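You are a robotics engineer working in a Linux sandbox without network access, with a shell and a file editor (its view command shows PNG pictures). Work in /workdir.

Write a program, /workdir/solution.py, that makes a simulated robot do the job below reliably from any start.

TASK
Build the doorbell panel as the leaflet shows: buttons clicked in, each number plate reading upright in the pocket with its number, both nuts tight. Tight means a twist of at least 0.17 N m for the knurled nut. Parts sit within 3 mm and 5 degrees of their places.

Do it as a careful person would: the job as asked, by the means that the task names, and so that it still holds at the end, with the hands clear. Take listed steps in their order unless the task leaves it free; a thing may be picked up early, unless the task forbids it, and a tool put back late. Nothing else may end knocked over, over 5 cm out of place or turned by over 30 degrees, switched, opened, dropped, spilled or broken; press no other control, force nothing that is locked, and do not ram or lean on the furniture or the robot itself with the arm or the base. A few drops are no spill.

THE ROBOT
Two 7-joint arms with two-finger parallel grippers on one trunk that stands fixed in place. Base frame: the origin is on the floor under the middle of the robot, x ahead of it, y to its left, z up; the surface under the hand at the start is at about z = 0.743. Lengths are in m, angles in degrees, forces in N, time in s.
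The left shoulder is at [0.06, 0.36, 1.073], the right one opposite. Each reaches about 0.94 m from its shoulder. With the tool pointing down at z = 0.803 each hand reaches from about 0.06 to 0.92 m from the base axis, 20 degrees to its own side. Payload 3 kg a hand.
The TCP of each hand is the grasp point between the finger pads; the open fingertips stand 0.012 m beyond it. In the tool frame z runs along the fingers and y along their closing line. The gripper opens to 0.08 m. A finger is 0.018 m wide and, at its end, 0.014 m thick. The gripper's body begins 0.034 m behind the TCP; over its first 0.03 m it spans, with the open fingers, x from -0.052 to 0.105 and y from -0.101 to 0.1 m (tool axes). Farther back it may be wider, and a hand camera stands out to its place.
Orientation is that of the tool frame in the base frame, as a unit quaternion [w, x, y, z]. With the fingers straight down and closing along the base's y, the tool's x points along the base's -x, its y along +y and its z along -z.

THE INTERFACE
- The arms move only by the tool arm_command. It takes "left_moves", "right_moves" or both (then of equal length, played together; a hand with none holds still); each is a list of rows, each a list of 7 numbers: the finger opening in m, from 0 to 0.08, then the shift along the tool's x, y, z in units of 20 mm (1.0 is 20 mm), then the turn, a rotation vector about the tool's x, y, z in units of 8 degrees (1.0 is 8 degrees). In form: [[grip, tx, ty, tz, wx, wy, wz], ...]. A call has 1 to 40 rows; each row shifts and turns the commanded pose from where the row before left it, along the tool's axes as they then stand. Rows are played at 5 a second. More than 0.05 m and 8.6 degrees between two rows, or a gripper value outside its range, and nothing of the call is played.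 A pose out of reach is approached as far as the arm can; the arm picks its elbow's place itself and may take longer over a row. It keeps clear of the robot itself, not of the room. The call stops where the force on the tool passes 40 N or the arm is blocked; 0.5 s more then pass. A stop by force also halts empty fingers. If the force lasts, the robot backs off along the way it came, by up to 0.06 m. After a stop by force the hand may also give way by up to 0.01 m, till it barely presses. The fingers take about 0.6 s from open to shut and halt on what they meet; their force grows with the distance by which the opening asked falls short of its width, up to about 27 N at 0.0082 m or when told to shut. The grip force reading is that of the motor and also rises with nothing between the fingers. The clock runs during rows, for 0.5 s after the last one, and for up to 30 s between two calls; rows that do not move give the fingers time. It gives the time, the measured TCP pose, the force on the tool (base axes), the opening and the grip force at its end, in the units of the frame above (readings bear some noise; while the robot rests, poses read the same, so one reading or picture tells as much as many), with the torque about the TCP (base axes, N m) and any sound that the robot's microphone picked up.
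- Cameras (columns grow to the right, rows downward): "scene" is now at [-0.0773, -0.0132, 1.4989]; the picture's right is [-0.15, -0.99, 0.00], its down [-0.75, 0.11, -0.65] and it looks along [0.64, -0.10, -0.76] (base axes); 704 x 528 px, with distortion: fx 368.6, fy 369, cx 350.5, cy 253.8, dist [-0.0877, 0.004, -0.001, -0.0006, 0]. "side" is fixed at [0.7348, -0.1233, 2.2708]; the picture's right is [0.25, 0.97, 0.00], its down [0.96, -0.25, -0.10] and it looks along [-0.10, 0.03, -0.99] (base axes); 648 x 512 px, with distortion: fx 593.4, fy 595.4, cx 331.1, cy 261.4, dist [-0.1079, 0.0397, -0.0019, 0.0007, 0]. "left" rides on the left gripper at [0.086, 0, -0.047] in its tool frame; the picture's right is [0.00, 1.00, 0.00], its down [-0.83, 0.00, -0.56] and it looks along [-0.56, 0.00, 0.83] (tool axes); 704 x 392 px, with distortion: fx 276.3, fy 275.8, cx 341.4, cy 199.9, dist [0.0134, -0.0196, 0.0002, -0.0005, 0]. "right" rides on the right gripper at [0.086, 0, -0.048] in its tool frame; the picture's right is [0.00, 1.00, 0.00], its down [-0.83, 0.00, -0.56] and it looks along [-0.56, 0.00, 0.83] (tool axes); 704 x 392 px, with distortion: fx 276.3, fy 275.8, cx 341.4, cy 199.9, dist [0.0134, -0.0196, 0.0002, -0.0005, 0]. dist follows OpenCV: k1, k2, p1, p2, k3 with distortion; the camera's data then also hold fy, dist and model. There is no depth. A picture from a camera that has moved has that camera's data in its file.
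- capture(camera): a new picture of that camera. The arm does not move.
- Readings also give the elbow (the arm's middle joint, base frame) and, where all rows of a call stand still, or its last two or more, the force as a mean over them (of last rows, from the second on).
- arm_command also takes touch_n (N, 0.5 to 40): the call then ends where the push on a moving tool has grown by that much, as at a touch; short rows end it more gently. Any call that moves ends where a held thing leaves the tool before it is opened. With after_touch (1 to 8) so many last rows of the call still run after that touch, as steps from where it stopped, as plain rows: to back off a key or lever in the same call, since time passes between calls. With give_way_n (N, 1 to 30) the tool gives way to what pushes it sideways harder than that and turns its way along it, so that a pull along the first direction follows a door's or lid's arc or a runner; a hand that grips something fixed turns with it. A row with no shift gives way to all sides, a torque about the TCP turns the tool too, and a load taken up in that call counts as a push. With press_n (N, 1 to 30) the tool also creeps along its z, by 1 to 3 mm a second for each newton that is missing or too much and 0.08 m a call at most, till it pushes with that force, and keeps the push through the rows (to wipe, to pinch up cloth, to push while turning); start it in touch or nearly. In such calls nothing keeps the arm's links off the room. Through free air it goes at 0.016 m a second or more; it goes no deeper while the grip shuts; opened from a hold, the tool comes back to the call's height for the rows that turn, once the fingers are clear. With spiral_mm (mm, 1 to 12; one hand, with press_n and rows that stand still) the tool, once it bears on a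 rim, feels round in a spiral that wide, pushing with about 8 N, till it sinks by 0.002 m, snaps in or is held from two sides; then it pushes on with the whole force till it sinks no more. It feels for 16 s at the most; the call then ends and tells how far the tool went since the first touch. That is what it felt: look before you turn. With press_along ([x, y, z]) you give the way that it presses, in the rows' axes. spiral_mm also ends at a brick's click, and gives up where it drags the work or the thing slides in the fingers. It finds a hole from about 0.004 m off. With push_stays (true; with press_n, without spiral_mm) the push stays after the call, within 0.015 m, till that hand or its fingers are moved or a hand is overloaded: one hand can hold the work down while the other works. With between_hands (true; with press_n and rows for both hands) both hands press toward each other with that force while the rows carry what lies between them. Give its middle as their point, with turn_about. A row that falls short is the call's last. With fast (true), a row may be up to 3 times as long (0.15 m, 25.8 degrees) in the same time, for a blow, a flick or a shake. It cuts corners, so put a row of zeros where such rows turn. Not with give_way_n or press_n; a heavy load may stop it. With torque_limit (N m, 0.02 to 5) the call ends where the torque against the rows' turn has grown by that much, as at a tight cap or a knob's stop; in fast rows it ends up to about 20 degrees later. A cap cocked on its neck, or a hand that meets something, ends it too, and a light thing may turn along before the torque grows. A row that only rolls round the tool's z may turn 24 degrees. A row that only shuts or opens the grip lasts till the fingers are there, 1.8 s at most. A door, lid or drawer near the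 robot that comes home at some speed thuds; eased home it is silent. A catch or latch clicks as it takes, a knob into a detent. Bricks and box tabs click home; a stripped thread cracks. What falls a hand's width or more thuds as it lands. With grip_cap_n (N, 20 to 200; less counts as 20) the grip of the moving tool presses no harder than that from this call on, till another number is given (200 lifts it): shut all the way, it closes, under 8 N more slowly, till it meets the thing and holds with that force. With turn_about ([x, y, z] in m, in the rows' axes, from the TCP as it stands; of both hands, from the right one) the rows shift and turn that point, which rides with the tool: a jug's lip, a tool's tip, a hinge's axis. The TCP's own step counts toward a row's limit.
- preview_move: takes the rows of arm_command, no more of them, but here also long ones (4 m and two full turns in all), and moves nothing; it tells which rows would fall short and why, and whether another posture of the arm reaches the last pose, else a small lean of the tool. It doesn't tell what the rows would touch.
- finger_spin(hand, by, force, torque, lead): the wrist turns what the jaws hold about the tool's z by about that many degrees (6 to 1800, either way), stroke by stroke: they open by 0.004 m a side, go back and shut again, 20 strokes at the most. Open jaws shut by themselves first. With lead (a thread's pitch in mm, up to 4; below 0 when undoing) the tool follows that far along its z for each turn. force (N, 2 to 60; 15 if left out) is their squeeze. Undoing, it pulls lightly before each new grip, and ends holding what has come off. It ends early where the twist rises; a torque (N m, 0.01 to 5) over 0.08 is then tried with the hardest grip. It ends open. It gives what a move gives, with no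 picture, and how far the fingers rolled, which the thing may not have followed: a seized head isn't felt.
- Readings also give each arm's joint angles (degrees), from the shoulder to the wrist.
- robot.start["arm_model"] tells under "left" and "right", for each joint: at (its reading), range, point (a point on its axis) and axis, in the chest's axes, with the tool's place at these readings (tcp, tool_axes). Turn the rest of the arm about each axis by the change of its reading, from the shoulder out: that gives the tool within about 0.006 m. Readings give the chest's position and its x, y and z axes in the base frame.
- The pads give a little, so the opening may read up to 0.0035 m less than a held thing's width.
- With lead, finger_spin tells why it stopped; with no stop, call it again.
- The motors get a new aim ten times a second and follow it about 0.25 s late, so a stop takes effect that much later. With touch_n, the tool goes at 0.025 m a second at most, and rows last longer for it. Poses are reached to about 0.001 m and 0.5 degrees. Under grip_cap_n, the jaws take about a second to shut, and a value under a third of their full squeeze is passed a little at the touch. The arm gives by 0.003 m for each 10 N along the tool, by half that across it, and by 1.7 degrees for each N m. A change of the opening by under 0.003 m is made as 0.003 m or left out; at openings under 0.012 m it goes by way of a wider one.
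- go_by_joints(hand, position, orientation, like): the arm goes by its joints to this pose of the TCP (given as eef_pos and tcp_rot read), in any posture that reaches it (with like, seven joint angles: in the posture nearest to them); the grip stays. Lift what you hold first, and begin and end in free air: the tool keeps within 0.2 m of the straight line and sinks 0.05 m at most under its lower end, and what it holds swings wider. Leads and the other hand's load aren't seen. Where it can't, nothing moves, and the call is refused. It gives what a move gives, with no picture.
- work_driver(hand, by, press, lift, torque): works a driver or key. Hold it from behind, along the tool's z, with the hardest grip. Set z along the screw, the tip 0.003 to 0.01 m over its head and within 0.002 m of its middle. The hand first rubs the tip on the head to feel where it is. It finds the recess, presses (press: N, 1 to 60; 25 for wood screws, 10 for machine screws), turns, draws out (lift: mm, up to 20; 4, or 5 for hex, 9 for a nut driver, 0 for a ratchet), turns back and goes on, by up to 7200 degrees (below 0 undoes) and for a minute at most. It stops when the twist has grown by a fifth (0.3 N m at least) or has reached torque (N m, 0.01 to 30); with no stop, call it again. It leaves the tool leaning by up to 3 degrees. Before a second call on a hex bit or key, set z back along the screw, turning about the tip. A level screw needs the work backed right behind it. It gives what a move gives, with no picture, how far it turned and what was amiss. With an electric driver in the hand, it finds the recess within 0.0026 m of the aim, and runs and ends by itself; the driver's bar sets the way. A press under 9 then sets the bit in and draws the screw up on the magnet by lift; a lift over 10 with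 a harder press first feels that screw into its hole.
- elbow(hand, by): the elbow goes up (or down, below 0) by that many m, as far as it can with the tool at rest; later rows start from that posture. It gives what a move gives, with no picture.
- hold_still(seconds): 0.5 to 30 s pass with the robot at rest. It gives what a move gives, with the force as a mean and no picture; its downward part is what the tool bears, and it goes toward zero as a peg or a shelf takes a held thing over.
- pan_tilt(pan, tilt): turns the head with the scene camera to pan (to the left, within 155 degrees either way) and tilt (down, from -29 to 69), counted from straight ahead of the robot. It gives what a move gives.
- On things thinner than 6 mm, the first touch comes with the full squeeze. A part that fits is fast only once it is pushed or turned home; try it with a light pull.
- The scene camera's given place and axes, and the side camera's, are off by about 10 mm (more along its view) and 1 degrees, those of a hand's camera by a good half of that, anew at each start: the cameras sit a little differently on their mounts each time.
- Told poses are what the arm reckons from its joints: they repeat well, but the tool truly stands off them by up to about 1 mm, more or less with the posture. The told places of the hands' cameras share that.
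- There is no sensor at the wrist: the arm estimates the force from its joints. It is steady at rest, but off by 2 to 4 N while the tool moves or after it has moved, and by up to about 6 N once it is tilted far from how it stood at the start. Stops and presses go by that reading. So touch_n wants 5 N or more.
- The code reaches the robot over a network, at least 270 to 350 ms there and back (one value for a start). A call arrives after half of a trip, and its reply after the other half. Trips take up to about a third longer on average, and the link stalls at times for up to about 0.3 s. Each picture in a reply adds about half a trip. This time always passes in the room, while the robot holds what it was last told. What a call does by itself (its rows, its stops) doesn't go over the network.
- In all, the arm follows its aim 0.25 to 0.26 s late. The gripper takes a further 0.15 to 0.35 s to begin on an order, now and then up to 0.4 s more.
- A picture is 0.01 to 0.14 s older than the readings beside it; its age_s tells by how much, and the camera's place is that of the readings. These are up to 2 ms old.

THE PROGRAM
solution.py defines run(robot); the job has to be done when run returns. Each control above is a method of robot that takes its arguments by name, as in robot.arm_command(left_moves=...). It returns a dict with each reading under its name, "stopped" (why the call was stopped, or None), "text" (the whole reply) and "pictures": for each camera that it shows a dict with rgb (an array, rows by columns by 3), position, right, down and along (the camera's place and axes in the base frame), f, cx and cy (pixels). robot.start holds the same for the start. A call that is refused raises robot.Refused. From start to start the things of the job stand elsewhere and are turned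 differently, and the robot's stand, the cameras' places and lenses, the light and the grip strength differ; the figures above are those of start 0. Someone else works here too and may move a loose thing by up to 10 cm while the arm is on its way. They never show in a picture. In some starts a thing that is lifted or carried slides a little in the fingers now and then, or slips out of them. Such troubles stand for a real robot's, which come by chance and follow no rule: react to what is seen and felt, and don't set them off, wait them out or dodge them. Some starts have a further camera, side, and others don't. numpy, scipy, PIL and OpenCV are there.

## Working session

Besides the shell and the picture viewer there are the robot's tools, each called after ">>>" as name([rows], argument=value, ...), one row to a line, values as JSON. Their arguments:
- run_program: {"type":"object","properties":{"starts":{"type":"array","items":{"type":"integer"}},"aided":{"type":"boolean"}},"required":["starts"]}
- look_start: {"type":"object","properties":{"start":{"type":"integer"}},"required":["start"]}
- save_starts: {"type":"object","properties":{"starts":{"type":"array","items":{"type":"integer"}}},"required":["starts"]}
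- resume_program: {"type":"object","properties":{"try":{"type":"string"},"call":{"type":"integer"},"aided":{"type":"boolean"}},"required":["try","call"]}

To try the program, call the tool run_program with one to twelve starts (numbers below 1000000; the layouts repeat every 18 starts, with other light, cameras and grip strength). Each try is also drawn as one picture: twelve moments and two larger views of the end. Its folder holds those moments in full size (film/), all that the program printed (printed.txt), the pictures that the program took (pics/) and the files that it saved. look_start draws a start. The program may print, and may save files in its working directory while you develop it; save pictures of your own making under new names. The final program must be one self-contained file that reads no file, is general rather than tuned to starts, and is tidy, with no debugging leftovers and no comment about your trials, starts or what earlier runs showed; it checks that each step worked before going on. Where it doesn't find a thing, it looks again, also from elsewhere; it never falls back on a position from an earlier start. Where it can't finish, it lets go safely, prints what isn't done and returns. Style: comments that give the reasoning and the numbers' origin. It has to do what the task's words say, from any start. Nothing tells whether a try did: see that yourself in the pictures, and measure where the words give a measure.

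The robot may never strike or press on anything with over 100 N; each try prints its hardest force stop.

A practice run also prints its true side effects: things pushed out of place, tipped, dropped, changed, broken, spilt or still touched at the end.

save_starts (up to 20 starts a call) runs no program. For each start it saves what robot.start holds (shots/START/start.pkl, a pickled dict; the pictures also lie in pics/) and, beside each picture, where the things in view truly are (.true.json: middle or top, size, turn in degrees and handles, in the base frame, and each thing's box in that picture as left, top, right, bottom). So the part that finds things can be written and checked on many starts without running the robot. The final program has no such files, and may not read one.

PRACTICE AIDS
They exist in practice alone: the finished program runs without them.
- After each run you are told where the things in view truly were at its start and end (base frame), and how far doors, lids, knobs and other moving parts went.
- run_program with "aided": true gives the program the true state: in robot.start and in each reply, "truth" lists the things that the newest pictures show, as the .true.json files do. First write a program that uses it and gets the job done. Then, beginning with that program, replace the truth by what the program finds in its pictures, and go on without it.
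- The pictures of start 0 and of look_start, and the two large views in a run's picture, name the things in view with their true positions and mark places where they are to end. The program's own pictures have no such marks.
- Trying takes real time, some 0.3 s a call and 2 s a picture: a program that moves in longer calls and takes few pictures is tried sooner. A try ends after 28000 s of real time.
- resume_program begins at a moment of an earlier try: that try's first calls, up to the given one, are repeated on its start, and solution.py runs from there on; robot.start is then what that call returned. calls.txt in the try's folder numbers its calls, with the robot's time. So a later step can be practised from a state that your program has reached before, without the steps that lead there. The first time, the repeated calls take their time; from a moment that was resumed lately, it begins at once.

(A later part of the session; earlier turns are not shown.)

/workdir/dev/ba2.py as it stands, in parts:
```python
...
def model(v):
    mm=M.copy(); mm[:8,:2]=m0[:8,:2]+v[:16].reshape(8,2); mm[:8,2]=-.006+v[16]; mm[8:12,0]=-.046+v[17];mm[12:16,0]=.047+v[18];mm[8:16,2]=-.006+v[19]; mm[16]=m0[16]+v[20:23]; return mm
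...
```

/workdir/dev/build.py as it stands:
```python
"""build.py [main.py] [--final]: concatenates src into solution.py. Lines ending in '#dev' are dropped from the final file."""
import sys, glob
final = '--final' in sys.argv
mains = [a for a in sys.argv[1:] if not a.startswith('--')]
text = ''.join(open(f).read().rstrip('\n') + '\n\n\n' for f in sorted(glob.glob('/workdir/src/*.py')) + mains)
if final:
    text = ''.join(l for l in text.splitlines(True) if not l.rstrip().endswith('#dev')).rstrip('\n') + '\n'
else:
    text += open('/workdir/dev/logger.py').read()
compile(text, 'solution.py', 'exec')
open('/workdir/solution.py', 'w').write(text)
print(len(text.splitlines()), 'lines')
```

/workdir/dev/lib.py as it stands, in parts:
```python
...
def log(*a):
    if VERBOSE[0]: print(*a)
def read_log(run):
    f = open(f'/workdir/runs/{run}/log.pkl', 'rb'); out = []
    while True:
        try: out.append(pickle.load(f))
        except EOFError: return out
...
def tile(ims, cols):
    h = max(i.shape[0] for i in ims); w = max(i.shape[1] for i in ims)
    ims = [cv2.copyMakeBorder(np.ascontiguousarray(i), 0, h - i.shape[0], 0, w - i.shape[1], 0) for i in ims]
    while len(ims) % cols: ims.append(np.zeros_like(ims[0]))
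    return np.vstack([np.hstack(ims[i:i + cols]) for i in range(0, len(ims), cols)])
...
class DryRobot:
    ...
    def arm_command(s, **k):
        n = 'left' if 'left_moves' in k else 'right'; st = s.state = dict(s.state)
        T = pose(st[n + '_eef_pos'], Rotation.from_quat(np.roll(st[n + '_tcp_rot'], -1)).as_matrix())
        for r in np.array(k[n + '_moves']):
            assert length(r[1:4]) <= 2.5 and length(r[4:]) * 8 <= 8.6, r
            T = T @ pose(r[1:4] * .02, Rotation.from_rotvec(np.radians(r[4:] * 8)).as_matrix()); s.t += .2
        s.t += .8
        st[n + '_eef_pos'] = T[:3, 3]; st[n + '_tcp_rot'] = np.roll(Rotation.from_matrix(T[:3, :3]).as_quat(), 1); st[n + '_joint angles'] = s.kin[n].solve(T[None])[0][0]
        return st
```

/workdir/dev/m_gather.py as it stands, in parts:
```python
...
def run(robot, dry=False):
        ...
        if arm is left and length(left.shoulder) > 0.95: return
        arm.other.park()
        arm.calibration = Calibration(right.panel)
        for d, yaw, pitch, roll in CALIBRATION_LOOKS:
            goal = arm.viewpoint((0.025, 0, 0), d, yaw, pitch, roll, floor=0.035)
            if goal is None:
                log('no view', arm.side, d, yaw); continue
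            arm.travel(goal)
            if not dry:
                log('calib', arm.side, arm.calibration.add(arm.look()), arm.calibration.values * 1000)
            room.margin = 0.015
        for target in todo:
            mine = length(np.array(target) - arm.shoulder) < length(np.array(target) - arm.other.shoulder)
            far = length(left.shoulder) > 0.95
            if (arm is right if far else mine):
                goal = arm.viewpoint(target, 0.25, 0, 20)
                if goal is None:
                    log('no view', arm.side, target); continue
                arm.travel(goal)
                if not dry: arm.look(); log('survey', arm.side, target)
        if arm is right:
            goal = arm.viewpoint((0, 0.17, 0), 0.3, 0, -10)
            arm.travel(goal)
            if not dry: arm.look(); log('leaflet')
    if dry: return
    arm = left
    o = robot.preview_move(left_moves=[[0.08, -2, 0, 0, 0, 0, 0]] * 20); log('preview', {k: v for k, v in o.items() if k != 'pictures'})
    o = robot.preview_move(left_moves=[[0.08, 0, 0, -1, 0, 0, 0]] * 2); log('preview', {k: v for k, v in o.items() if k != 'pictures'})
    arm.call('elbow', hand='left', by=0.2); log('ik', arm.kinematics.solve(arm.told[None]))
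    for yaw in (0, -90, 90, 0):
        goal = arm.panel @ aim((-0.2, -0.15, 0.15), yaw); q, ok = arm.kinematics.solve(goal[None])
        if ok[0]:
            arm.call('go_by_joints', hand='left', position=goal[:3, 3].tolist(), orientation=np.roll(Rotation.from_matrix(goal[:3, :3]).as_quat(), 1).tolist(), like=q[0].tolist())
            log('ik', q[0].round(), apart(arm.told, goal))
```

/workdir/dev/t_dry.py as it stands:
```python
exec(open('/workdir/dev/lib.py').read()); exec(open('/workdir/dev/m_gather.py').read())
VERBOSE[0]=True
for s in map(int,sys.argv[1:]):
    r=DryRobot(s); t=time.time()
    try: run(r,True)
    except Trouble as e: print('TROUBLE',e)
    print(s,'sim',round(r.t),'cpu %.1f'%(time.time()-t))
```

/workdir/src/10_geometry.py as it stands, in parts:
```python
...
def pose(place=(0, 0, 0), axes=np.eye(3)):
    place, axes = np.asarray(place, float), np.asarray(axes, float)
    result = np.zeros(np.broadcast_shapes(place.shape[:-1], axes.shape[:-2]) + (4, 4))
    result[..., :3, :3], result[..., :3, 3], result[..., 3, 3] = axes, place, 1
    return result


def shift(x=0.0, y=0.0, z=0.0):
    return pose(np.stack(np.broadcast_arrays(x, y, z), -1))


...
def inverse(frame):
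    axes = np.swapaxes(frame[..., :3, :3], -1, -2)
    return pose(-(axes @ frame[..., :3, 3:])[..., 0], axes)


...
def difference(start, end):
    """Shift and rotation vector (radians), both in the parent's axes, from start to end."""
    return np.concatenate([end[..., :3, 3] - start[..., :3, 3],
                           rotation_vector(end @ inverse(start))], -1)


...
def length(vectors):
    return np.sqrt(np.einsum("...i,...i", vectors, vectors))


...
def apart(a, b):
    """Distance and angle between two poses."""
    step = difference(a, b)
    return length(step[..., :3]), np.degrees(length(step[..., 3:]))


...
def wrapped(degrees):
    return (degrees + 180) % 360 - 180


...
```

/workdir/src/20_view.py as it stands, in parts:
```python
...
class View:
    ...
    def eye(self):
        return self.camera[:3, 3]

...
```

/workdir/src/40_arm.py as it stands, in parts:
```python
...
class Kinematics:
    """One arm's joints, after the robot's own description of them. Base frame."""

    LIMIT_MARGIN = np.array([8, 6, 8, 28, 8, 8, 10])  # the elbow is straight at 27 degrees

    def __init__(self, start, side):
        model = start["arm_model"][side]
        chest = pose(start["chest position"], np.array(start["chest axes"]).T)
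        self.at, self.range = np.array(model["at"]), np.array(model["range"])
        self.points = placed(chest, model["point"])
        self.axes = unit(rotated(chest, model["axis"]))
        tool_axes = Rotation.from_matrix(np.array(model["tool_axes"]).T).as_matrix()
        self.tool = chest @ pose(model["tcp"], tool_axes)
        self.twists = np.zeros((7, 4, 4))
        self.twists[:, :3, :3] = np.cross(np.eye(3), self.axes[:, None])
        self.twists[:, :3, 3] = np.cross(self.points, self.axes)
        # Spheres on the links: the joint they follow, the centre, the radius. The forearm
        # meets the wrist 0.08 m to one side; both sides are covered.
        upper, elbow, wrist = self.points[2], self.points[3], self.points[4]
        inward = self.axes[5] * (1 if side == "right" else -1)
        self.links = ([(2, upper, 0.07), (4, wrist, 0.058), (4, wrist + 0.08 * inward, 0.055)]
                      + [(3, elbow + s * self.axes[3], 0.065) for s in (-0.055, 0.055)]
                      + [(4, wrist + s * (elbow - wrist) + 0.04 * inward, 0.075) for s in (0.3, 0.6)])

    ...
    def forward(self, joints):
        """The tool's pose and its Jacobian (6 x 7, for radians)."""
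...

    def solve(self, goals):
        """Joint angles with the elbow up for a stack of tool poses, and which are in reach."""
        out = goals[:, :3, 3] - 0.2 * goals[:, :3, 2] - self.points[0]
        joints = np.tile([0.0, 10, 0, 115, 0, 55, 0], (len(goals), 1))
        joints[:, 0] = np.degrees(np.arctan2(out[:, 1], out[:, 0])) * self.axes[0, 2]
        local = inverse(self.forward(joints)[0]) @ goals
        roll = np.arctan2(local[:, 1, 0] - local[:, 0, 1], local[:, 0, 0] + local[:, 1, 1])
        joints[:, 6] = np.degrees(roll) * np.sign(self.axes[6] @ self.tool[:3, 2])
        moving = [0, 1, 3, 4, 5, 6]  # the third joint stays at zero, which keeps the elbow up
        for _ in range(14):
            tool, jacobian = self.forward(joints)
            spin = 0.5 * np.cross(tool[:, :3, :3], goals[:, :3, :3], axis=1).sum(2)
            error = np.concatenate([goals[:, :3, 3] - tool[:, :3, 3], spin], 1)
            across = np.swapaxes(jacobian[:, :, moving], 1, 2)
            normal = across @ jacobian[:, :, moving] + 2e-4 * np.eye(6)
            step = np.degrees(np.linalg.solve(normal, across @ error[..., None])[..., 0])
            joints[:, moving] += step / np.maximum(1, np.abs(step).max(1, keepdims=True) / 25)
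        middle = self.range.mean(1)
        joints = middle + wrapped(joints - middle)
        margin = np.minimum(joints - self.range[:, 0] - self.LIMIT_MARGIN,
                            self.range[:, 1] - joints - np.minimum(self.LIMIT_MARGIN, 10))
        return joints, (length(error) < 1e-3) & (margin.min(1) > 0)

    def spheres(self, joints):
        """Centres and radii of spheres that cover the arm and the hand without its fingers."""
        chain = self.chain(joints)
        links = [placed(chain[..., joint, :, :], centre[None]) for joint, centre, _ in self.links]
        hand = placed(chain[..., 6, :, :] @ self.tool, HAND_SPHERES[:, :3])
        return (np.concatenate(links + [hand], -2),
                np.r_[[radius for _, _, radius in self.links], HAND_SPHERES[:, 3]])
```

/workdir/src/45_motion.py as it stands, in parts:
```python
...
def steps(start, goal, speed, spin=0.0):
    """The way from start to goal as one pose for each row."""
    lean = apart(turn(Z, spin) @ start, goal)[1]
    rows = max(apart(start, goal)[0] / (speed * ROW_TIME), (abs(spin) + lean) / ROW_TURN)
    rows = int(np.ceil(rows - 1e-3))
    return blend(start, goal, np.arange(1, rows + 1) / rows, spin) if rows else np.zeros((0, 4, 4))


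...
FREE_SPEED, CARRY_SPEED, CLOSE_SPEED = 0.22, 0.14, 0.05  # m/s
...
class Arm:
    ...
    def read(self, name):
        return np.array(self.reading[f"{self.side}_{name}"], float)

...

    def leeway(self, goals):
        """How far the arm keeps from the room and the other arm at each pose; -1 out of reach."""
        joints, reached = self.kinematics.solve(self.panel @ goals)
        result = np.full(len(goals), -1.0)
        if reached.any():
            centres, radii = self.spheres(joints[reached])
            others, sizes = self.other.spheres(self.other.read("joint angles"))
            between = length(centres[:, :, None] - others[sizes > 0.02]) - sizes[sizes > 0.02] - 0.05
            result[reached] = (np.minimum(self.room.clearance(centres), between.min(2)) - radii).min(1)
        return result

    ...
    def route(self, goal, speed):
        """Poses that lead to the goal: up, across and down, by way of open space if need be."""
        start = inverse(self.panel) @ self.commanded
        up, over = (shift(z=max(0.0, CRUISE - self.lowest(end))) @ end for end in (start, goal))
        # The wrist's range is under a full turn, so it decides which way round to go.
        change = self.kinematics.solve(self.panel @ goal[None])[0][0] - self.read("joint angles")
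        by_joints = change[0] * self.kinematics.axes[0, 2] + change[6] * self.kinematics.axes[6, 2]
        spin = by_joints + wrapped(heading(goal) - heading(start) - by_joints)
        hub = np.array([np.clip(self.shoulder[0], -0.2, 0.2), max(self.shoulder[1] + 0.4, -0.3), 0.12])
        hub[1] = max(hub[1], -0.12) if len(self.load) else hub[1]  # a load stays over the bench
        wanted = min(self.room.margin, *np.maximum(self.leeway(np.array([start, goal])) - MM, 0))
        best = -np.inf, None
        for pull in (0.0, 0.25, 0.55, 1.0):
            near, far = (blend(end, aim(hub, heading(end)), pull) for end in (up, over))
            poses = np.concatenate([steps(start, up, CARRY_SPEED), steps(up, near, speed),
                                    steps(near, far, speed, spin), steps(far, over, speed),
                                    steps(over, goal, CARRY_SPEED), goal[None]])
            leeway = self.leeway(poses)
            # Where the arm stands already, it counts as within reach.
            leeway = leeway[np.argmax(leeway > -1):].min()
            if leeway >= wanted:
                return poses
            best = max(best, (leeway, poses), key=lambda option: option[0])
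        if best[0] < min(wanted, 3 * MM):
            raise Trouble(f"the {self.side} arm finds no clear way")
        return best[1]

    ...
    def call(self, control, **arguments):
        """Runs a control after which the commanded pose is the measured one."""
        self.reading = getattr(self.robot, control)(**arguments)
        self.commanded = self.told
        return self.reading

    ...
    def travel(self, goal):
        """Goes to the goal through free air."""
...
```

>>> run_program(starts=[0,9,13], aided=true)

```text
start 0: the program ran to its end; ended at 84 s after 53 calls; force stops 0; side effects: none; picture: runs/009_start0/film.png
truly, at the start (base frame, m): round speaker middle [0.489, -0.295, 0.76], turned -134.0 degrees; number plate middle [0.395, -0.563, 0.751], turned -67.0 degrees; number plate middle [0.409, -0.373, 0.76], turned -95.0 degrees; number plate middle [0.451, -0.557, 0.751], turned -74.0 degrees; number plate middle [0.666, -0.566, 0.751], turned -9.0 degrees; number plate middle [0.696, -0.455, 0.76], turned -87.0 degrees; number plate middle [0.699, -0.355, 0.76], turned -75.0 degrees; number plate middle [0.64, -0.423, 0.76], turned 148.0 degrees; number plate middle [0.581, -0.542, 0.755], turned -152.0 degrees; face plate middle [0.518, 0.21, 0.764], turned 80.0 degrees; bell button middle [0.697, 0.304, 0.762], turned -75.0 degrees; bell button middle [0.65, 0.296, 0.762], turned 7.0 degrees; bell button middle [0.785, 0.362, 0.753], turned -61.0 degrees; bell button middle [0.702, 0.161, 0.762], turned 59.0 degrees; bell button middle [0.752, 0.309, 0.762], turned -18.0 degrees; bell button middle [0.734, 0.237, 0.762], turned 136.0 degrees
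truly, at the end (base frame, m): round speaker middle [0.489, -0.295, 0.76], turned -134.0 degrees; number plate middle [0.395, -0.563, 0.751], turned -67.0 degrees; number plate middle [0.409, -0.373, 0.76], turned -95.0 degrees; number plate middle [0.451, -0.557, 0.751], turned -74.0 degrees; number plate middle [0.666, -0.566, 0.751], turned -9.0 degrees; number plate middle [0.696, -0.455, 0.76], turned -87.0 degrees; number plate middle [0.699, -0.355, 0.76], turned -75.0 degrees; number plate middle [0.64, -0.423, 0.76], turned 148.0 degrees; number plate middle [0.581, -0.542, 0.755], turned -152.0 degrees; face plate middle [0.518, 0.21, 0.764], turned 80.0 degrees; bell button middle [0.697, 0.304, 0.762], turned -75.0 degrees; bell button middle [0.65, 0.296, 0.762], turned 7.0 degrees; bell button middle [0.785, 0.362, 0.753], turned -61.0 degrees; bell button middle [0.702, 0.161, 0.762], turned 59.0 degrees; bell button middle [0.752, 0.309, 0.762], turned -18.0 degrees; bell button middle [0.734, 0.237, 0.762], turned 136.0 degrees
Traceback (most recent call last):
  File "solution.py", line 843, in run
    _inner_run(_ROBOT)
    ~~~~~~~~~~^^^^^^^^
  File "solution.py", line 777, in run
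    arm.travel(goal)
    ~~~~~~~~~~^^^^^^
  File "solution.py", line 745, in travel
    raise Trouble(f"the {self.side} arm didn't get there: {stop}")
<run_path>.Trouble: the left arm didn't get there: it fell short

real 118 cpu 6 sim 83 calls 53

start 9: the program ran to its end; ended at 44 s after 25 calls; force stops 0; side effects: none; picture: runs/009_start9/film.png
truly, at the start (base frame, m): round speaker middle [0.776, -0.231, 0.752], turned 58.0 degrees; number plate middle [0.774, -0.061, 0.752], turned 100.0 degrees; number plate middle [0.817, -0.017, 0.752], turned -84.0 degrees; number plate middle [0.616, -0.121, 0.752], turned -110.0 degrees; number plate middle [0.667, -0.065, 0.752], turned -78.0 degrees; number plate middle [0.685, -0.171, 0.752], turned 152.0 degrees; number plate middle [0.872, -0.073, 0.752], turned -80.0 degrees; number plate middle [0.678, -0.296, 0.743], turned -36.0 degrees; number plate middle [0.867, -0.003, 0.752], turned 115.0 degrees; face plate middle [0.594, 0.468, 0.756], turned -84.0 degrees; bell button middle [0.727, 0.53, 0.754], turned 85.0 degrees; bell button middle [0.713, 0.613, 0.754], turned 67.0 degrees; bell button middle [0.705, 0.458, 0.754], turned -51.0 degrees; bell button middle [0.718, 0.396, 0.754], turned -81.0 degrees; bell button middle [0.811, 0.544, 0.754], turned 154.0 degrees; bell button middle [0.693, 0.522, 0.754], turned -174.0 degrees
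truly, at the end (base frame, m): round speaker middle [0.776, -0.231, 0.752], turned 58.0 degrees; number plate middle [0.774, -0.061, 0.752], turned 100.0 degrees; number plate middle [0.817, -0.017, 0.752], turned -84.0 degrees; number plate middle [0.616, -0.121, 0.752], turned -110.0 degrees; number plate middle [0.667, -0.065, 0.752], turned -78.0 degrees; number plate middle [0.685, -0.171, 0.752], turned 152.0 degrees; number plate middle [0.872, -0.073, 0.752], turned -80.0 degrees; number plate middle [0.678, -0.296, 0.743], turned -36.0 degrees; number plate middle [0.867, -0.003, 0.752], turned 115.0 degrees; face plate middle [0.594, 0.468, 0.756], turned -84.0 degrees; bell button middle [0.727, 0.53, 0.754], turned 85.0 degrees; bell button middle [0.713, 0.613, 0.754], turned 67.0 degrees; bell button middle [0.705, 0.458, 0.754], turned -51.0 degrees; bell button middle [0.718, 0.396, 0.754], turned -81.0 degrees; bell button middle [0.811, 0.544, 0.754], turned 154.0 degrees; bell button middle [0.693, 0.522, 0.754], turned -174.0 degrees
Traceback (most recent call last):
  File "solution.py", line 843, in run
    _inner_run(_ROBOT)
    ~~~~~~~~~~^^^^^^^^
  File "solution.py", line 777, in run
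    arm.travel(goal)
    ~~~~~~~~~~^^^^^^
  File "solution.py", line 745, in travel
    raise Trouble(f"the {self.side} arm didn't get there: {stop}")
<run_path>.Trouble: the right arm didn't get there: it fell short

real 66 cpu 5 sim 44 calls 25

start 13: the program ran to its end; ended at 77 s after 46 calls; force stops 0; side effects: none; picture: runs/009_start13/film.png
truly, at the start (base frame, m): round speaker middle [0.265, -0.582, 0.751], turned 74.0 degrees; number plate middle [0.248, -0.892, 0.746], turned 162.0 degrees; number plate middle [0.316, -0.687, 0.751], turned 144.0 degrees; number plate middle [0.422, -0.827, 0.751], turned 84.0 degrees; number plate middle [0.19, -0.657, 0.751], turned 64.0 degrees; number plate middle [0.355, -0.756, 0.751], turned 104.0 degrees; number plate middle [0.174, -0.809, 0.748], turned 7.0 degrees; number plate middle [0.254, -0.738, 0.751], turned 108.0 degrees; number plate middle [0.301, -0.927, 0.749], turned -97.0 degrees; face plate middle [0.645, -0.254, 0.755], turned -133.0 degrees; bell button middle [0.787, -0.273, 0.752], turned -64.0 degrees; bell button middle [0.837, -0.217, 0.742], turned -43.0 degrees; bell button middle [0.783, -0.429, 0.752], turned 154.0 degrees; bell button middle [0.734, -0.377, 0.752], turned 20.0 degrees; bell button middle [0.837, -0.382, 0.752], turned -171.0 degrees; bell button middle [0.787, -0.322, 0.752], turned 131.0 degrees
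truly, at the end (base frame, m): round speaker middle [0.265, -0.582, 0.751], turned 74.0 degrees; number plate middle [0.248, -0.892, 0.746], turned 162.0 degrees; number plate middle [0.316, -0.687, 0.751], turned 144.0 degrees; number plate middle [0.422, -0.827, 0.751], turned 84.0 degrees; number plate middle [0.19, -0.657, 0.751], turned 64.0 degrees; number plate middle [0.355, -0.756, 0.751], turned 104.0 degrees; number plate middle [0.174, -0.809, 0.748], turned 7.0 degrees; number plate middle [0.254, -0.738, 0.751], turned 108.0 degrees; number plate middle [0.301, -0.927, 0.749], turned -97.0 degrees; face plate middle [0.645, -0.254, 0.755], turned -133.0 degrees; bell button middle [0.787, -0.273, 0.752], turned -64.0 degrees; bell button middle [0.837, -0.217, 0.742], turned -43.0 degrees; bell button middle [0.783, -0.429, 0.752], turned 154.0 degrees; bell button middle [0.734, -0.377, 0.752], turned 20.0 degrees; bell button middle [0.837, -0.382, 0.752], turned -171.0 degrees; bell button middle [0.787, -0.322, 0.752], turned 131.0 degrees
real 110 cpu 5 sim 77 calls 46
```

```bash
cd /workdir && for s in 0 9; do grep -v calib runs/009_start$s/trace.txt | grep '^\[' | sed 's/arm_command//; s/gap 0.08 [0-9.]*//' | cut -c1-260; echo; done; grep calib runs/009_start13/trace.txt | cut -c1-200 | tail -3;  grep -v calib runs/009_start13/trace.txt | grep -o 'q \[.*'
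```

```text
[1 6s]      {'right_moves': 7} [0.6389, -0.1508, 0.9466] F [-2.2, -0.3, 1.6]  q [11, 30, 8, 93, 4, 76, 23] |  
[3 8s]      {'right_moves': 3} [0.6499, -0.1346, 0.881] F [-2.6, -2.9, -1.2]  q [13, 35, 8, 95, 2, 64, 23] |  
[5 11s]      {'right_moves': 9} [0.6523, -0.1249, 0.882] F [-2.3, -0.1, -1.2]  q [24, 40, -2, 85, 0, 75, 71] |  
[7 14s]      {'right_moves': 9} [0.6061, -0.1763, 0.8579] F [-1.4, -1.3, -1.9]  q [22, 22, -5, 124, 21, 32, 95] |  
[9 16s]      {'right_moves': 4} [0.6026, -0.2139, 0.8919] F [0.2, -0.8, -0.5]  q [2, 18, 7, 127, 54, 41, 60] |  
[11 20s]      {'right_moves': 11} [0.6513, -0.1955, 0.8621] F [-0.8, -1.8, -1.8]  q [-1, 35, 10, 101, 31, 62, 18] |  
[13 24s]      {'right_moves': 13} [0.6511, -0.1481, 0.8821] F [-1.0, 0.3, -1.0]  q [2, 35, 16, 98, 8, 61, -28] |  
[15 28s]      {'right_moves': 9} [0.6128, -0.0946, 0.8569] F [-1.7, -0.9, -2.7]  q [-5, 36, 35, 107, -36, 54, -35] |  
[17 31s]      {'right_moves': 10} [0.6558, -0.1176, 0.9078] F [-2.2, -0.2, -1.1]  q [-3, 45, 34, 81, -20, 82, -30] |  
[19 35s]      {'right_moves': 11} [0.6529, -0.1389, 0.8481] F [-1.0, 0.7, -0.8]  q [0, 38, 23, 100, -12, 54, 32] |  
[21 38s]      {'right_moves': 8} [0.504, -0.3527, 0.9283] F [-1.3, -2.6, -0.3]  q [-20, 6, 21, 132, 0, 62, 6] |  
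[22 38s] survey right (0.25, -0.13, -0.03)
[23 41s]      {'right_moves': 5} [0.6532, -0.3647, 0.9285] F [-2.3, -4.7, 0.0]  q [-18, 30, 20, 98, -8, 74, 10] |  
[24 41s] survey right (0.25, 0.02, -0.03)
[25 43s]      {'right_moves': 4} [0.7407, -0.3721, 0.9333] F [-3.0, -0.4, -1.7]  q [-17, 33, 19, 95, -12, 55, 11] |  
[26 43s] survey right (0.25, 0.17, -0.03)
[27 46s]      {'right_moves': 10} [0.7552, -0.5696, 0.934] F [-0.3, -1.4, -2.2]  q [-26, 47, 16, 67, -17, 76, -24] |  
[28 46s] survey right (0.45, 0.17, -0.03)
[29 49s]      {'right_moves': 6} [0.6391, -0.5173, 0.9231] F [-2.8, 0.3, -2.2]  q [-19, 29, 10, 99, -23, 73, 4] |  
[30 49s] survey right (0.45, 0.02, -0.03)
[31 51s]      {'right_moves': 5} [0.486, -0.5368, 0.9287] F [-3.0, -0.6, -1.2]  q [-30, 6, 11, 132, -14, 60, -25] |  
[32 51s] survey right (0.45, -0.13, -0.03)
[33 55s]      {'right_moves': 12} [0.7025, -0.1173, 0.9979] F [-1.1, -2.2, -1.3]  q [1, 25, 24, 99, -19, 50, 38] |  
[34 55s] leaflet
[35 59s]      {'right_moves': 12} [0.3779, -0.4444, 1.0228] F [-1.7, -1.1, 0.6]  q [-18, -37, 4, 161, 3, 56, -2] |  
[36 61s]      {'left_moves': 8} [0.6251, -0.1365, 0.9532] F [2.0, -1.7, -0.4]  q [36, 53, 8, 53, 0, 82, 36] |  
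[38 64s]      {'left_moves': 3} [0.6311, -0.1402, 0.8907] F [-1.0, -0.8, -0.8]  q [37, 54, 6, 62, -2, 69, 37] |  
[40 67s]      {'left_moves': 9} [0.6532, -0.1322, 0.8816] F [-0.1, -0.2, 1.5]  q [28, 69, 19, 38, 1, 84, -12] |  
[42 69s]      {'left_moves': 9} [0.6427, -0.1396, 0.8766] F [2.4, -0.5, 1.8]  q [33, 75, 17, 25, -3, 91, -18] |  
[43 70s]     elbow {'hand': 'left', 'by': 0.2} [0.6425, -0.1395, 0.8766] F [1.7, -0.6, 1.9]  q [32, 75, 17, 26, -3, 91, -18] |  
[44 73s]      {'left_moves': 8} [0.6073, -0.176, 0.8568] F [-0.9, -0.7, -1.4]  q [46, 62, 1, 52, -9, 74, -45] |  
[46 75s]      {'left_moves': 6} [0.5861, -0.1884, 0.9024] F [0.0, -0.4, -0.5]  q [53, 63, -3, 44, -20, 85, -59] |  
[48 77s]      {'left_moves': 20} [0.5894, -0.1829, 0.9008] F [-1.4, 0.5, -0.4]  q [52, 71, -4, 29, -17, 94, -54] |  
[49 79s]     elbow {'hand': 'left', 'by': 0.2} [0.5894, -0.183, 0.9007] F [0.4, 1.0, -1.4]  q [52, 71, -4, 29, -17, 94, -54] |  
[50 80s]      {'left_moves': 19} [0.5891, -0.1818, 0.9005] F [-0.5, -0.5, -0.9]  q [52, 72, -4, 28, -17, 95, -53] |  
[51 81s]     elbow {'hand': 'left', 'by': 0.2} [0.5891, -0.182, 0.9008] F [-0.4, -0.7, -1.0]  q [52, 72, -4, 28, -17, 95, -53] |  
[52 82s]      {'left_moves': 19} [0.5898, -0.1803, 0.9006] F [0.4, 0.5, -1.9]  q [52, 72, -4, 27, -16, 95, -53] |  
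[53 83s]     elbow {'hand': 'left', 'by': 0.2} [0.5896, -0.1804, 0.9007] F [0.3, 0.3, -2.0]  q [52, 72, -4, 27, -16, 95, -53] |  
[53 83s] Traceback (most recent call last):

[1 5s]      {'left_moves': 7} [0.358, 0.4993, 1.0228] F [0.3, -0.3, 0.7] gap 0.0801 0.1 q [-15, -38, -10, 161, -7, 56, 6] |  
[2 8s]      {'right_moves': 10} [0.7193, 0.1144, 0.9473] F [-0.1, 0.1, -0.3] gap 0.0801 0.2 q [27, 57, 13, 52, 3, 65, 26] |  
[4 10s]      {'right_moves': 3} [0.7483, 0.1256, 0.872] F [1.6, -0.8, -1.1] gap 0.0801 0.2 q [29, 71, 11, 37, 1, 61, 24] |  
[6 13s]      {'right_moves': 7} [0.7314, 0.1368, 0.8791] F [1.5, -0.3, -0.8] gap 0.0801 0.0 q [38, 65, -3, 47, 0, 57, 76] |  
[8 18s]      {'right_moves': 13} [0.74, 0.0951, 0.8413] F [0.7, -2.1, 0.0] gap 0.0801 0.2 q [30, 66, 0, 51, 22, 57, 103] |  
[10 20s]      {'right_moves': 3} [0.7428, 0.0695, 0.8844] F [-0.2, -0.9, -0.6] gap 0.0801 0.0 q [21, 56, 10, 66, 33, 51, 90] |  
[12 24s]      {'right_moves': 14} [0.7624, 0.0781, 0.8527] F [0.0, -1.2, -1.3] gap 0.0801 0.1 q [16, 72, 20, 45, 23, 60, 30] |  
[14 28s]      {'right_moves': 14} [0.7434, 0.1106, 0.8764] F [1.1, -1.7, -1.1] gap 0.0801 0.1 q [21, 62, 18, 58, 7, 48, -10] |  
[16 33s]      {'right_moves': 16} [0.7111, 0.1727, 0.8516] F [0.2, -0.5, -0.2] gap 0.0801 0.1 q [36, 70, 12, 42, -23, 57, -47] |  
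[18 36s]      {'right_moves': 7} [0.678, 0.1838, 0.8922] F [2.0, -0.3, -1.5] gap 0.0801 0.0 q [45, 67, 5, 43, -35, 68, -60] |  
[20 38s]      {'right_moves': 20} [0.6786, 0.1804, 0.889] F [1.3, -0.3, 1.1] gap 0.0801 0.2 q [46, 78, 2, 23, -30, 78, -62] |  
[21 39s]     elbow {'hand': 'right', 'by': 0.2} [0.6788, 0.1803, 0.8897] F [2.3, -0.8, 0.3] gap 0.0801 0.0 q [46, 75, 2, 28, -30, 76, -61] |  
[22 40s]      {'right_moves': 19} [0.678, 0.1798, 0.8895] F [1.9, -1.1, -0.2] gap 0.0801 0.0 q [47, 74, 0, 28, -27, 76, -61] |  
[23 41s]     elbow {'hand': 'right', 'by': 0.2} [0.6785, 0.1794, 0.8898] F [1.4, -0.7, 0.8] gap 0.0801 0.1 q [47, 75, 0, 27, -27, 76, -61] |  
[24 43s]      {'right_moves': 19} [0.679, 0.1776, 0.8894] F [1.9, -0.4, -1.5] gap 0.0801 0.1 q [48, 75, -4, 27, -23, 76, -62] |  
[25 44s]     elbow {'hand': 'right', 'by': 0.2} [0.679, 0.1776, 0.8894] F [1.9, -0.4, -1.5] gap 0.0801 0.0 q [48, 75, -4, 27, -23, 76, -62] |  
[25 44s] Traceback (most recent call last):

[16 30s] calib right True [ 19.1782  -7.2497  -9.4012  -0.3843   0.6069 -12.5946  -0.8411  -2.8517  -3.9876  -0.1712   3.8504  -3.8084   0.0256]
[18 32s] calib right True [ 19.1846  -7.2343  -9.4329  -0.3511   0.5296 -12.2972  -0.8685  -2.8446  -3.9223  -0.0426   4.1007  -4.0483  -0.184 ]
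[20 37s] calib right True [ 19.2194  -7.2629  -9.4346  -0.4144   0.6553 -13.7289  -0.9423  -2.8771  -3.9785  -0.1922   4.2347  -2.4934   0.0741]
q [-68, 16, 41, 119, -6, 68, 18] |  
q [-64, 25, 36, 121, -13, 54, 23] |  
q [-49, 27, 26, 114, -18, 64, 74] |  
q [-60, 13, 28, 144, 10, 24, 90] |  
q [-81, 10, 38, 141, 46, 41, 50] |  
q [-79, 31, 38, 120, 13, 56, 17] |  
q [-77, 29, 47, 122, -8, 54, -27] |  
q [-65, 23, 45, 133, -41, 42, -36] |  
q [-47, 28, 42, 118, -47, 74, -25] |  
q [-61, 26, 33, 125, -17, 44, 27] |  
q [-79, -3, 26, 144, -3, 58, -9] |  
q [-78, 22, 29, 114, -13, 68, 1] |  
q [-78, 25, 29, 111, -16, 48, 3] |  
q [-81, 42, 23, 80, -23, 70, -30] |  
q [-76, 24, 16, 110, -30, 65, -3] |  
q [-88, 5, 14, 135, -21, 55, -37] |  
q [-40, 28, 46, 113, -6, 61, 50] |  
q [-34, 47, 37, 79, -14, 77, 45] |  
q [-30, 48, 30, 75, -25, 64, 46] |  
q [-16, 64, 32, 41, -13, 71, 65] |  
q [-21, 64, 40, 55, -12, 73, 50] |  
q [-21, 55, 42, 74, -5, 70, 74] |  
q [-60, 8, 35, 126, -12, 38, 26] |  
```

```bash
cd /workdir && python3 - <<'E'
exec(open('dev/lib.py').read())
L=read_log('009_start0')
print(L[48][2]['text'][:1500]); print(L[48][2]['stopped'], [k for k in L[48][2] if k not in L[46][2]], list(L[47][2]))
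print(np.round(L[48][1]['left_moves'],2)[:3])
print(L[43][2]['text'][-300:])
E
```

```text
time_s: 77.4
left_eef_pos: [0.5894, -0.1829, 0.9008]
left_tcp_rot: [-0.126, 0.779, 0.589, 0.174]
left_force: [-1.4, 0.5, -0.4]
left_moment: [-0.12, -0.01, 0.11]
left_finger_gap: 0.08
left_grasp_force: 0.0
left_joint angles: [52.3, 71.3, -3.5, 28.8, -17.2, 94.0, -54.1]
left_elbow: [0.2631, 0.105, 1.096]
left hand out of reach, approached as far as the arm can: row 2 (row 2: the arm is stretched; short by 0.005 m and 7.0 degrees)
right_eef_pos: [0.378, -0.4451, 1.0227]
right_tcp_rot: [0.003, 0.128, 0.992, 0.0]
right_force: [-3.1, 0.1, -1.7]
right_moment: [-0.1, -0.39, -0.02]
right_finger_gap: 0.08
right_grasp_force: 0.2
right_joint angles: [-18.5, -37.1, 3.5, 160.9, 2.7, 55.9, -2.4]
right_elbow: [-0.057, -0.3161, 1.3751]
left joints allow a turn about the tool's z of: [150.0, -180.0]
chest position: [0.0, 0.0003, 1.073]
chest axes: [[1.0, 0.0, 0.0], [0.0, 1.0, -0.0001], [0.0, 0.0001, 1.0]]
head pan, tilt: [-8.7, 49.5]
None ['left hand out of reach, approached as far as the arm can'] ['stopped', 'text', 'taken', 'truth', 'pictures']
[[ 0.08  0.2   0.09  0.17  0.38 -0.03 -0.9 ]
 [ 0.08  0.19  0.12  0.16  0.38 -0.03 -0.9 ]
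 [ 0.08  0.18  0.15  0.15  0.37 -0.02 -0.9 ]]
[-0.07, -0.39, -0.01]
right_finger_gap: 0.08
right_grasp_force: 0.1
right_joint angles: [-18.5, -37.1, 3.5, 160.9, 2.7, 55.9, -2.4]
right_elbow: [-0.057, -0.3161, 1.3751]
chest position: [0.0, 0.0002, 1.073]
chest axes: [[1.0, 0.0, 0.0], [0.0, 1.0, 0.0], [0.0, 0.0, 1.0]]
head pan, tilt: [-8.7, 49.5]
```

```bash
cd /workdir && python3 - <<'E'
s=open('src/45_motion.py').read()
s=s.replace("""            poses = np.concatenate([steps(start, up, CARRY_SPEED), steps(up, near, speed),
                                    steps(near, far, speed, spin), steps(far, over, speed),
                                    steps(over, goal, CARRY_SPEED), goal[None]])
            leeway = self.leeway(poses)
            # Where the arm stands already, it counts as within reach.
            leeway = leeway[np.argmax(leeway > -1):].min()
""","""            poses = np.concatenate([steps(up, near, speed), steps(near, far, speed, spin),
                                    steps(far, over, speed), steps(over, goal, CARRY_SPEED), goal[None]])
            leeway = self.leeway(poses).min()
            poses = np.concatenate([steps(start, up, CARRY_SPEED), poses])
""")
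open('src/45_motion.py','w').write(s)
E
python3 dev/t_dry.py 0 2 9 15 && python3 dev/build.py dev/m_gather.py
```

```text
0 sim 83 cpu 4.1
TROUBLE the left arm finds no clear way
2 sim 79 cpu 4.0
9 sim 89 cpu 4.0
15 sim 93 cpu 4.0
844 lines
```

>>> run_program(starts=[0], aided=true)

```text
start 0: the program ran to its end; ended at 119 s after 73 calls; force stops 0; side effects: none; picture: runs/010_start0/film.png
truly, at the start (base frame, m): round speaker middle [0.489, -0.295, 0.76], turned -134.0 degrees; number plate middle [0.395, -0.563, 0.751], turned -67.0 degrees; number plate middle [0.409, -0.373, 0.76], turned -95.0 degrees; number plate middle [0.451, -0.557, 0.751], turned -74.0 degrees; number plate middle [0.666, -0.566, 0.751], turned -9.0 degrees; number plate middle [0.696, -0.455, 0.76], turned -87.0 degrees; number plate middle [0.699, -0.355, 0.76], turned -75.0 degrees; number plate middle [0.64, -0.423, 0.76], turned 148.0 degrees; number plate middle [0.581, -0.542, 0.755], turned -152.0 degrees; face plate middle [0.518, 0.21, 0.764], turned 80.0 degrees; bell button middle [0.697, 0.304, 0.762], turned -75.0 degrees; bell button middle [0.65, 0.296, 0.762], turned 7.0 degrees; bell button middle [0.785, 0.362, 0.753], turned -61.0 degrees; bell button middle [0.702, 0.161, 0.762], turned 59.0 degrees; bell button middle [0.752, 0.309, 0.762], turned -18.0 degrees; bell button middle [0.734, 0.237, 0.762], turned 136.0 degrees
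truly, at the end (base frame, m): round speaker middle [0.489, -0.295, 0.76], turned -134.0 degrees; number plate middle [0.395, -0.563, 0.751], turned -67.0 degrees; number plate middle [0.409, -0.373, 0.76], turned -95.0 degrees; number plate middle [0.451, -0.557, 0.751], turned -74.0 degrees; number plate middle [0.666, -0.566, 0.751], turned -9.0 degrees; number plate middle [0.696, -0.455, 0.76], turned -87.0 degrees; number plate middle [0.699, -0.355, 0.76], turned -75.0 degrees; number plate middle [0.64, -0.423, 0.76], turned 148.0 degrees; number plate middle [0.581, -0.542, 0.755], turned -152.0 degrees; face plate middle [0.518, 0.21, 0.764], turned 80.0 degrees; bell button middle [0.697, 0.304, 0.762], turned -75.0 degrees; bell button middle [0.65, 0.296, 0.762], turned 7.0 degrees; bell button middle [0.785, 0.362, 0.753], turned -61.0 degrees; bell button middle [0.702, 0.161, 0.762], turned 59.0 degrees; bell button middle [0.752, 0.309, 0.762], turned -18.0 degrees; bell button middle [0.734, 0.237, 0.762], turned 136.0 degrees
real 178 cpu 6 sim 119 calls 73
```

```bash
cd /workdir && tail -14 runs/010_start0/trace.txt | cut -c1-900
```

```text
[64 106s]     arm_command {'left_moves': 4} [0.7117, 0.3329, 0.9271] F [1.8, -0.9, 0.9] gap 0.08 0.0 q [6, 39, -5, 80, 2, 81, -4] |  
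[65 106s] survey left (-0.45, 0.02, -0.03)
[66 109s]     arm_command {'left_moves': 5} [0.5618, 0.3444, 0.9266] F [-0.4, 0.1, 0.5] gap 0.08 0.1 q [8, 14, -6, 120, 1, 66, -3] |  
[67 109s] survey left (-0.45, -0.13, -0.03)
[68 109s] preview {'stopped': None, 'text': 'left hand would fall short: row 7, 8, 9, 10, 11, 12, 13, 14, 15, 16, 17, 18, 19, 20 (row 7: the arm is stretched; short by 0.036 m and 0.0 degrees; no clear posture reaches the last pose from here)', 'left hand would fall short': 'row 7, 8, 9, 10, 11, 12, 13, 14, 15, 16, 17, 18, 19, 20 (row 7: the arm is stretched; short by 0.036 m and 0.0 degrees; no clear posture reaches the last pose from here)', 'truth': [{'name': 'round speaker', 'centre': [0.489, -0.295, 0.76], 'size': [0.046, 0.046, 0.016], 'yaw': -134.0, 'tilt': 0, 'foot_top_z': [0.752, 0.768]}, {'name': 'number plate', 'centre': [0.395, -0.563, 0.751], 'size': [0.048, 0.022, 0.016], 'yaw': -67.0, 'tilt': 0, 'foot_top_z': [0.743, 0.759]}, {'name': 'number plate', 'centre': [0.409, -0.373, 0.76], 'size': [0.048, 0.022, 0.016], 'yaw': -95.0, 'tilt': 0, 'foot_top_z': [0.752, 0.768]}, {'na
[69 109s] preview {'stopped': None, 'text': 'every row is in reach', 'every row is in reach': '', 'truth': [{'name': 'round speaker', 'centre': [0.489, -0.295, 0.76], 'size': [0.046, 0.046, 0.016], 'yaw': -134.0, 'tilt': 0, 'foot_top_z': [0.752, 0.768]}, {'name': 'number plate', 'centre': [0.395, -0.563, 0.751], 'size': [0.048, 0.022, 0.016], 'yaw': -67.0, 'tilt': 0, 'foot_top_z': [0.743, 0.759]}, {'name': 'number plate', 'centre': [0.409, -0.373, 0.76], 'size': [0.048, 0.022, 0.016], 'yaw': -95.0, 'tilt': 0, 'foot_top_z': [0.752, 0.768]}, {'name': 'number plate', 'centre': [0.451, -0.557, 0.751], 'size': [0.048, 0.022, 0.016], 'yaw': -74.0, 'tilt': 0, 'foot_top_z': [0.743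, 0.759]}, {'name': 'number plate', 'centre': [0.666, -0.566, 0.751], 'size': [0.048, 0.022, 0.016], 'yaw': -9.0, 'tilt': 180, 'foot_top_z': [0.743, 0.759]}, {'name': 'number plate', 'centre': [0.696, -0.455, 0.76], 'si
[70 111s]     elbow {'hand': 'left', 'by': 0.2} [0.5619, 0.3444, 0.9266] F [-0.6, 0.1, 0.5] gap 0.08 0.0 q [8, 14, -6, 120, 1, 66, -3] |  
[70 111s] ik (array([[  2.0577,  14.0919,   0.    , 120.0496,  -0.8215,  65.7773,  -2.0147]]), array([ True]))
[71 113s]     go_by_joints {'hand': 'left'} [0.4778, 0.1004, 0.9323] F [1.9, -1.0, -0.6] gap 0.08 0.0 q [24, 3, 7, 138, -1, 39, 28] |  
[71 113s] ik [ 32.   3.   0. 138.  -0.  39.  27.] (np.float64(0.0009751282540958534), np.float64(0.34308736277124025))
[72 116s]     go_by_joints {'hand': 'left'} [0.4781, 0.1006, 0.9323] F [0.2, -1.9, 0.3] gap 0.08 0.0 q [21, 3, 10, 138, -1, 39, -62] |  
[72 116s] ik [ 32.   3.   0. 138.  -0.  39. -63.] (np.float64(0.0007151953956491671), np.float64(0.14824615263299232))
[73 119s]     go_by_joints {'hand': 'left'} [0.478, 0.1009, 0.9319] F [0.3, -1.3, 0.0] gap 0.08 0.1 q [23, 3, 8, 138, -1, 39, 28] |  
[73 119s] ik [ 32.   3.   0. 138.  -0.  39.  27.] (np.float64(0.0003586134901055232), np.float64(0.2663483066226433))
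```

```bash
cd /workdir && cat > dev/t_null.py <<'E'
exec(open('/workdir/dev/lib.py').read())
cases=[]
for run in ('010_start0','009_start13'):
    L=read_log(run); st=L[0][2]; K={s:Kinematics(st,s) for s in('left','right')}; last=st
    for n,k,o in L[1:]:
        if n=='arm_command':
            s='left' if 'left_moves' in k else 'right'
            cases.append((K[s],np.array(last[s+'_joint angles']),np.array(k[s+'_moves']),np.array(o[s+'_joint angles']),np.array(st[s+'_joint angles'])))
        if 'left_eef_pos' in o: last=o
def sim(k,q,rows,home=None,gain=0):
    q=q.copy(); T=k.forward(q)[0]
    for r in rows:
        for h in range(2):
            T0=T if h==0 else T0
            f=(h+1)/2
            T=T0@pose(r[1:4]*.02*f,Rotation.from_rotvec(np.radians(r[4:]*8*f)).as_matrix())
            for it in range(2):
                t,J=k.forward(q); P=np.linalg.pinv(J)
                q=q+np.degrees(P@difference(t,T))
                if gain and it==0: q=q+gain*(np.eye(7)-P@J)@(home-q)
    return q
for k,q0,rows,q1,qs in cases:
    print(len(rows),q1.round().astype(int),(sim(k,q0,rows)-q1).round().astype(int))
E
python3 dev/t_null.py | awk 'NR%2==0'
```

```text
3 [13 35  8 96  2 64 23] [0 0 0 0 0 0 0]
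9 [ 22  22  -5 124  21  32  95] [0 0 0 0 0 0 0]
11 [ -1  35  10 102  31  62  18] [0 0 0 0 0 0 0]
9 [ -4  36  35 107 -36  54 -35] [ 18  -5 -20   2  14  -5  -9]
11 [  0  38  22 100 -12  55  31] [0 0 0 0 0 0 0]
5 [-18  30  20  97  -8  75  10] [ 1  0 -2  0  1  0 -1]
10 [-25  47  15  67 -16  76 -24] [0 0 0 0 0 0 0]
5 [-29   6  10 132 -14  60 -25] [-1  0  1  0  0  0  0]
12 [-20 -37   5 161   3  56  -2] [0 0 0 0 0 0 0]
3 [37 54  6 62 -2 68 37] [0 0 0 0 0 0 0]
13 [ 38  63  17  51 -23  75 -41] [0 0 0 0 0 0 0]
22 [26 72 10 36 19 87 45] [ 0  2  0 -3  0  1  0]
9 [38 40 -2 96 32 37 98] [0 0 0 0 0 0 0]
15 [37 72  4 36  2 81 34] [0 0 0 0 0 0 0]
5 [17 44  2 72  4 84 13] [0 0 0 0 0 0 0]
10 [ 4 60 -5 36  4 95 -3] [ 0  1  1 -2 -1  1  1]
5 [  8  14  -6 120   1  66  -3] [0 0 0 0 0 0 0]
3 [-64  25  36 121 -13  54  23] [-1  0  1  0 -1  0  0]
9 [-60  13  28 144  10  24  90] [0 0 0 0 0 0 0]
11 [-79  31  38 120  13  56  17] [ 1 -1 -1  0  1  0 -1]
9 [-65  23  45 133 -41  42 -36] [0 0 0 0 0 0 0]
15 [-61  26  33 125 -17  44  27] [0 0 0 0 0 0 0]
5 [-78  22  29 114 -13  68   1] [ 3 -1 -3  0  1  0 -1]
12 [-81  42  23  80 -23  70 -30] [0 0 0 0 0 1 0]
5 [-88   5  14 135 -21  55 -37] [-2  0  2  0  0  0  0]
5 [-34  47  37  79 -14  77  45] [0 0 0 0 0 0 0]
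6 [-16  64  32  41 -13  71  65] [-1  0  2  0 -1  0  0]
6 [-21  55  42  74  -5  70  74] [0 0 0 0 0 0 0]
```

```bash
cd /workdir && python3 - <<'E'
s=open('src/40_arm.py').read()
a=s.index("    def solve(self, goals):"); b=s.index("    def spheres(self, joints):")
s=s[:a]+'''    def approach(self, joints, goals, moving, rounds):
        """Damped Newton steps of some joints toward the goals: the joints, and which got there."""
        joints = joints.copy()
        for _ in range(rounds):
            tool, jacobian = self.forward(joints)
            spin = 0.5 * np.cross(tool[:, :3, :3], goals[:, :3, :3], axis=1).sum(2)
            error = np.concatenate([goals[:, :3, 3] - tool[:, :3, 3], spin], 1)
            across = np.swapaxes(jacobian[:, :, moving], 1, 2)
            normal = across @ jacobian[:, :, moving] + 1e-4 * np.eye(len(moving))
            step = np.degrees(np.linalg.solve(normal, across @ error[..., None])[..., 0])
            joints[:, moving] += step / np.maximum(1, np.abs(step).max(1, keepdims=True) / 25)
        return joints, length(error) < 1e-3

    def slack(self, joints):
        """How far the joints stay inside their working range."""
        return np.minimum(joints - self.limits[:, 0], self.limits[:, 1] - joints).min(-1)

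    def solve(self, goals):
        """Joint angles with the elbow up for a stack of tool poses, and which are in reach."""
        out = goals[:, :3, 3] - 0.2 * goals[:, :3, 2] - self.points[0]
        joints = np.tile([0.0, 10, 0, 115, 0, 55, 0], (len(goals), 1))
        joints[:, 0] = np.degrees(np.arctan2(out[:, 1], out[:, 0])) * self.axes[0, 2]
        local = inverse(self.forward(joints)[0]) @ goals
        roll = np.arctan2(local[:, 1, 0] - local[:, 0, 1], local[:, 0, 0] + local[:, 1, 1])
        joints[:, 6] = np.degrees(roll) * np.sign(self.axes[6] @ self.tool[:3, 2])
        joints, there = self.approach(joints, goals, [0, 1, 3, 4, 5, 6], 14)
        middle = self.limits.mean(1)
        joints = middle + wrapped(joints - middle)
        return joints, there & (self.slack(joints) > 5)

    def follow(self, joints, poses):
        """The joint angles along a path, and where it is in reach.

        The robot moves its joints as little as it can, so its posture depends on the way.
        """
        postures, there = [joints[None]], []
        for goal in poses:
            posture, reached = self.approach(postures[-1], goal[None], list(range(7)), 4)
            postures.append(posture)
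            there.append(reached[0] and self.slack(posture[0]) > min(0, self.slack(joints) - 1))
        return np.concatenate(postures[1:]), np.array(there)

'''+s[b:]
s=s.replace('''    LIMIT_MARGIN = np.array([8, 6, 8, 28, 8, 8, 10])  # the elbow is straight at 27 degrees

''','')
s=s.replace('''        self.at, self.range = np.array(model["at"]), np.array(model["range"])
''','''        self.at, self.limits = np.array(model["at"]), np.array(model["range"]) + [4, -4]
        self.limits[3, 0] = 30  # the elbow is straight at 27 degrees
''')
open('src/40_arm.py','w').write(s)
s=open('src/45_motion.py').read()
s=s.replace('''    def leeway(self, goals):
        """How far the arm keeps from the room and the other arm at each pose; -1 out of reach."""
        joints, reached = self.kinematics.solve(self.panel @ goals)
''','''    def leeway(self, goals, as_path=False):
        """How far the arm keeps from the room and the other arm at each pose; -1 out of reach."""
        if as_path:
            joints, reached = self.kinematics.follow(self.read("joint angles"), self.panel @ goals)
        else:
            joints, reached = self.kinematics.solve(self.panel @ goals)
''')
s=s.replace('''            poses = np.concatenate([steps(up, near, speed), steps(near, far, speed, spin),
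                                    steps(far, over, speed), steps(over, goal, CARRY_SPEED), goal[None]])
            leeway = self.leeway(poses).min()
            poses = np.concatenate([steps(start, up, CARRY_SPEED), poses])
''','''            poses = np.concatenate([steps(start, up, CARRY_SPEED), steps(up, near, speed),
                                    steps(near, far, speed, spin), steps(far, over, speed),
                                    steps(over, goal, CARRY_SPEED), goal[None]])
            leeway = self.leeway(poses, as_path=True).min()
''')
open('src/45_motion.py','w').write(s)
s=open('dev/lib.py').read()
s=s.replace("s.t += .2\n","s.t += .2; path.append(T)\n").replace("        for r in np.array(k[n + '_moves']):","        path = []\n        for r in np.array(k[n + '_moves']):").replace("s.kin[n].solve(T[None])[0][0]","s.kin[n].follow(np.array(st[n + '_joint angles']), np.array(path))[0][-1]")
open('dev/lib.py','w').write(s)
s=open('dev/m_gather.py').read()
s=s[:s.index("    if dry: return\n")]
s=s.replace("        for target in todo:\n","""        if not dry:
            arm.travel(shift(z=0.06) @ arm.tool); goal = arm.told; q, ok = arm.kinematics.solve(goal[None])
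            try:
                arm.call('go_by_joints', hand=arm.side, position=goal[:3, 3].tolist(), orientation=np.roll(Rotation.from_matrix(goal[:3, :3]).as_quat(), 1).tolist(), like=q[0].tolist())
            except robot.Refused: pass
            log('ik', q[0].round(), apart(arm.told, goal))
        for target in todo:
""")
open('dev/m_gather.py','w').write(s)
E
python3 dev/t_dry.py 1 2 3 4 5 6 7 8 9 10 11 12 14 15 16 17 | tr '\n' ';'
```

```text
1 sim 85 cpu 3.8;TROUBLE the left arm finds no clear way;2 sim 79 cpu 3.8;3 sim 92 cpu 3.9;4 sim 85 cpu 3.9;5 sim 85 cpu 3.9;6 sim 85 cpu 3.9;7 sim 84 cpu 3.9;8 sim 85 cpu 3.9;9 sim 89 cpu 3.9;10 sim 84 cpu 3.9;11 sim 85 cpu 4.0;12 sim 82 cpu 4.0;14 sim 84 cpu 4.0;15 sim 91 cpu 4.1;16 sim 86 cpu 4.0;17 sim 85 cpu 4.0;
```

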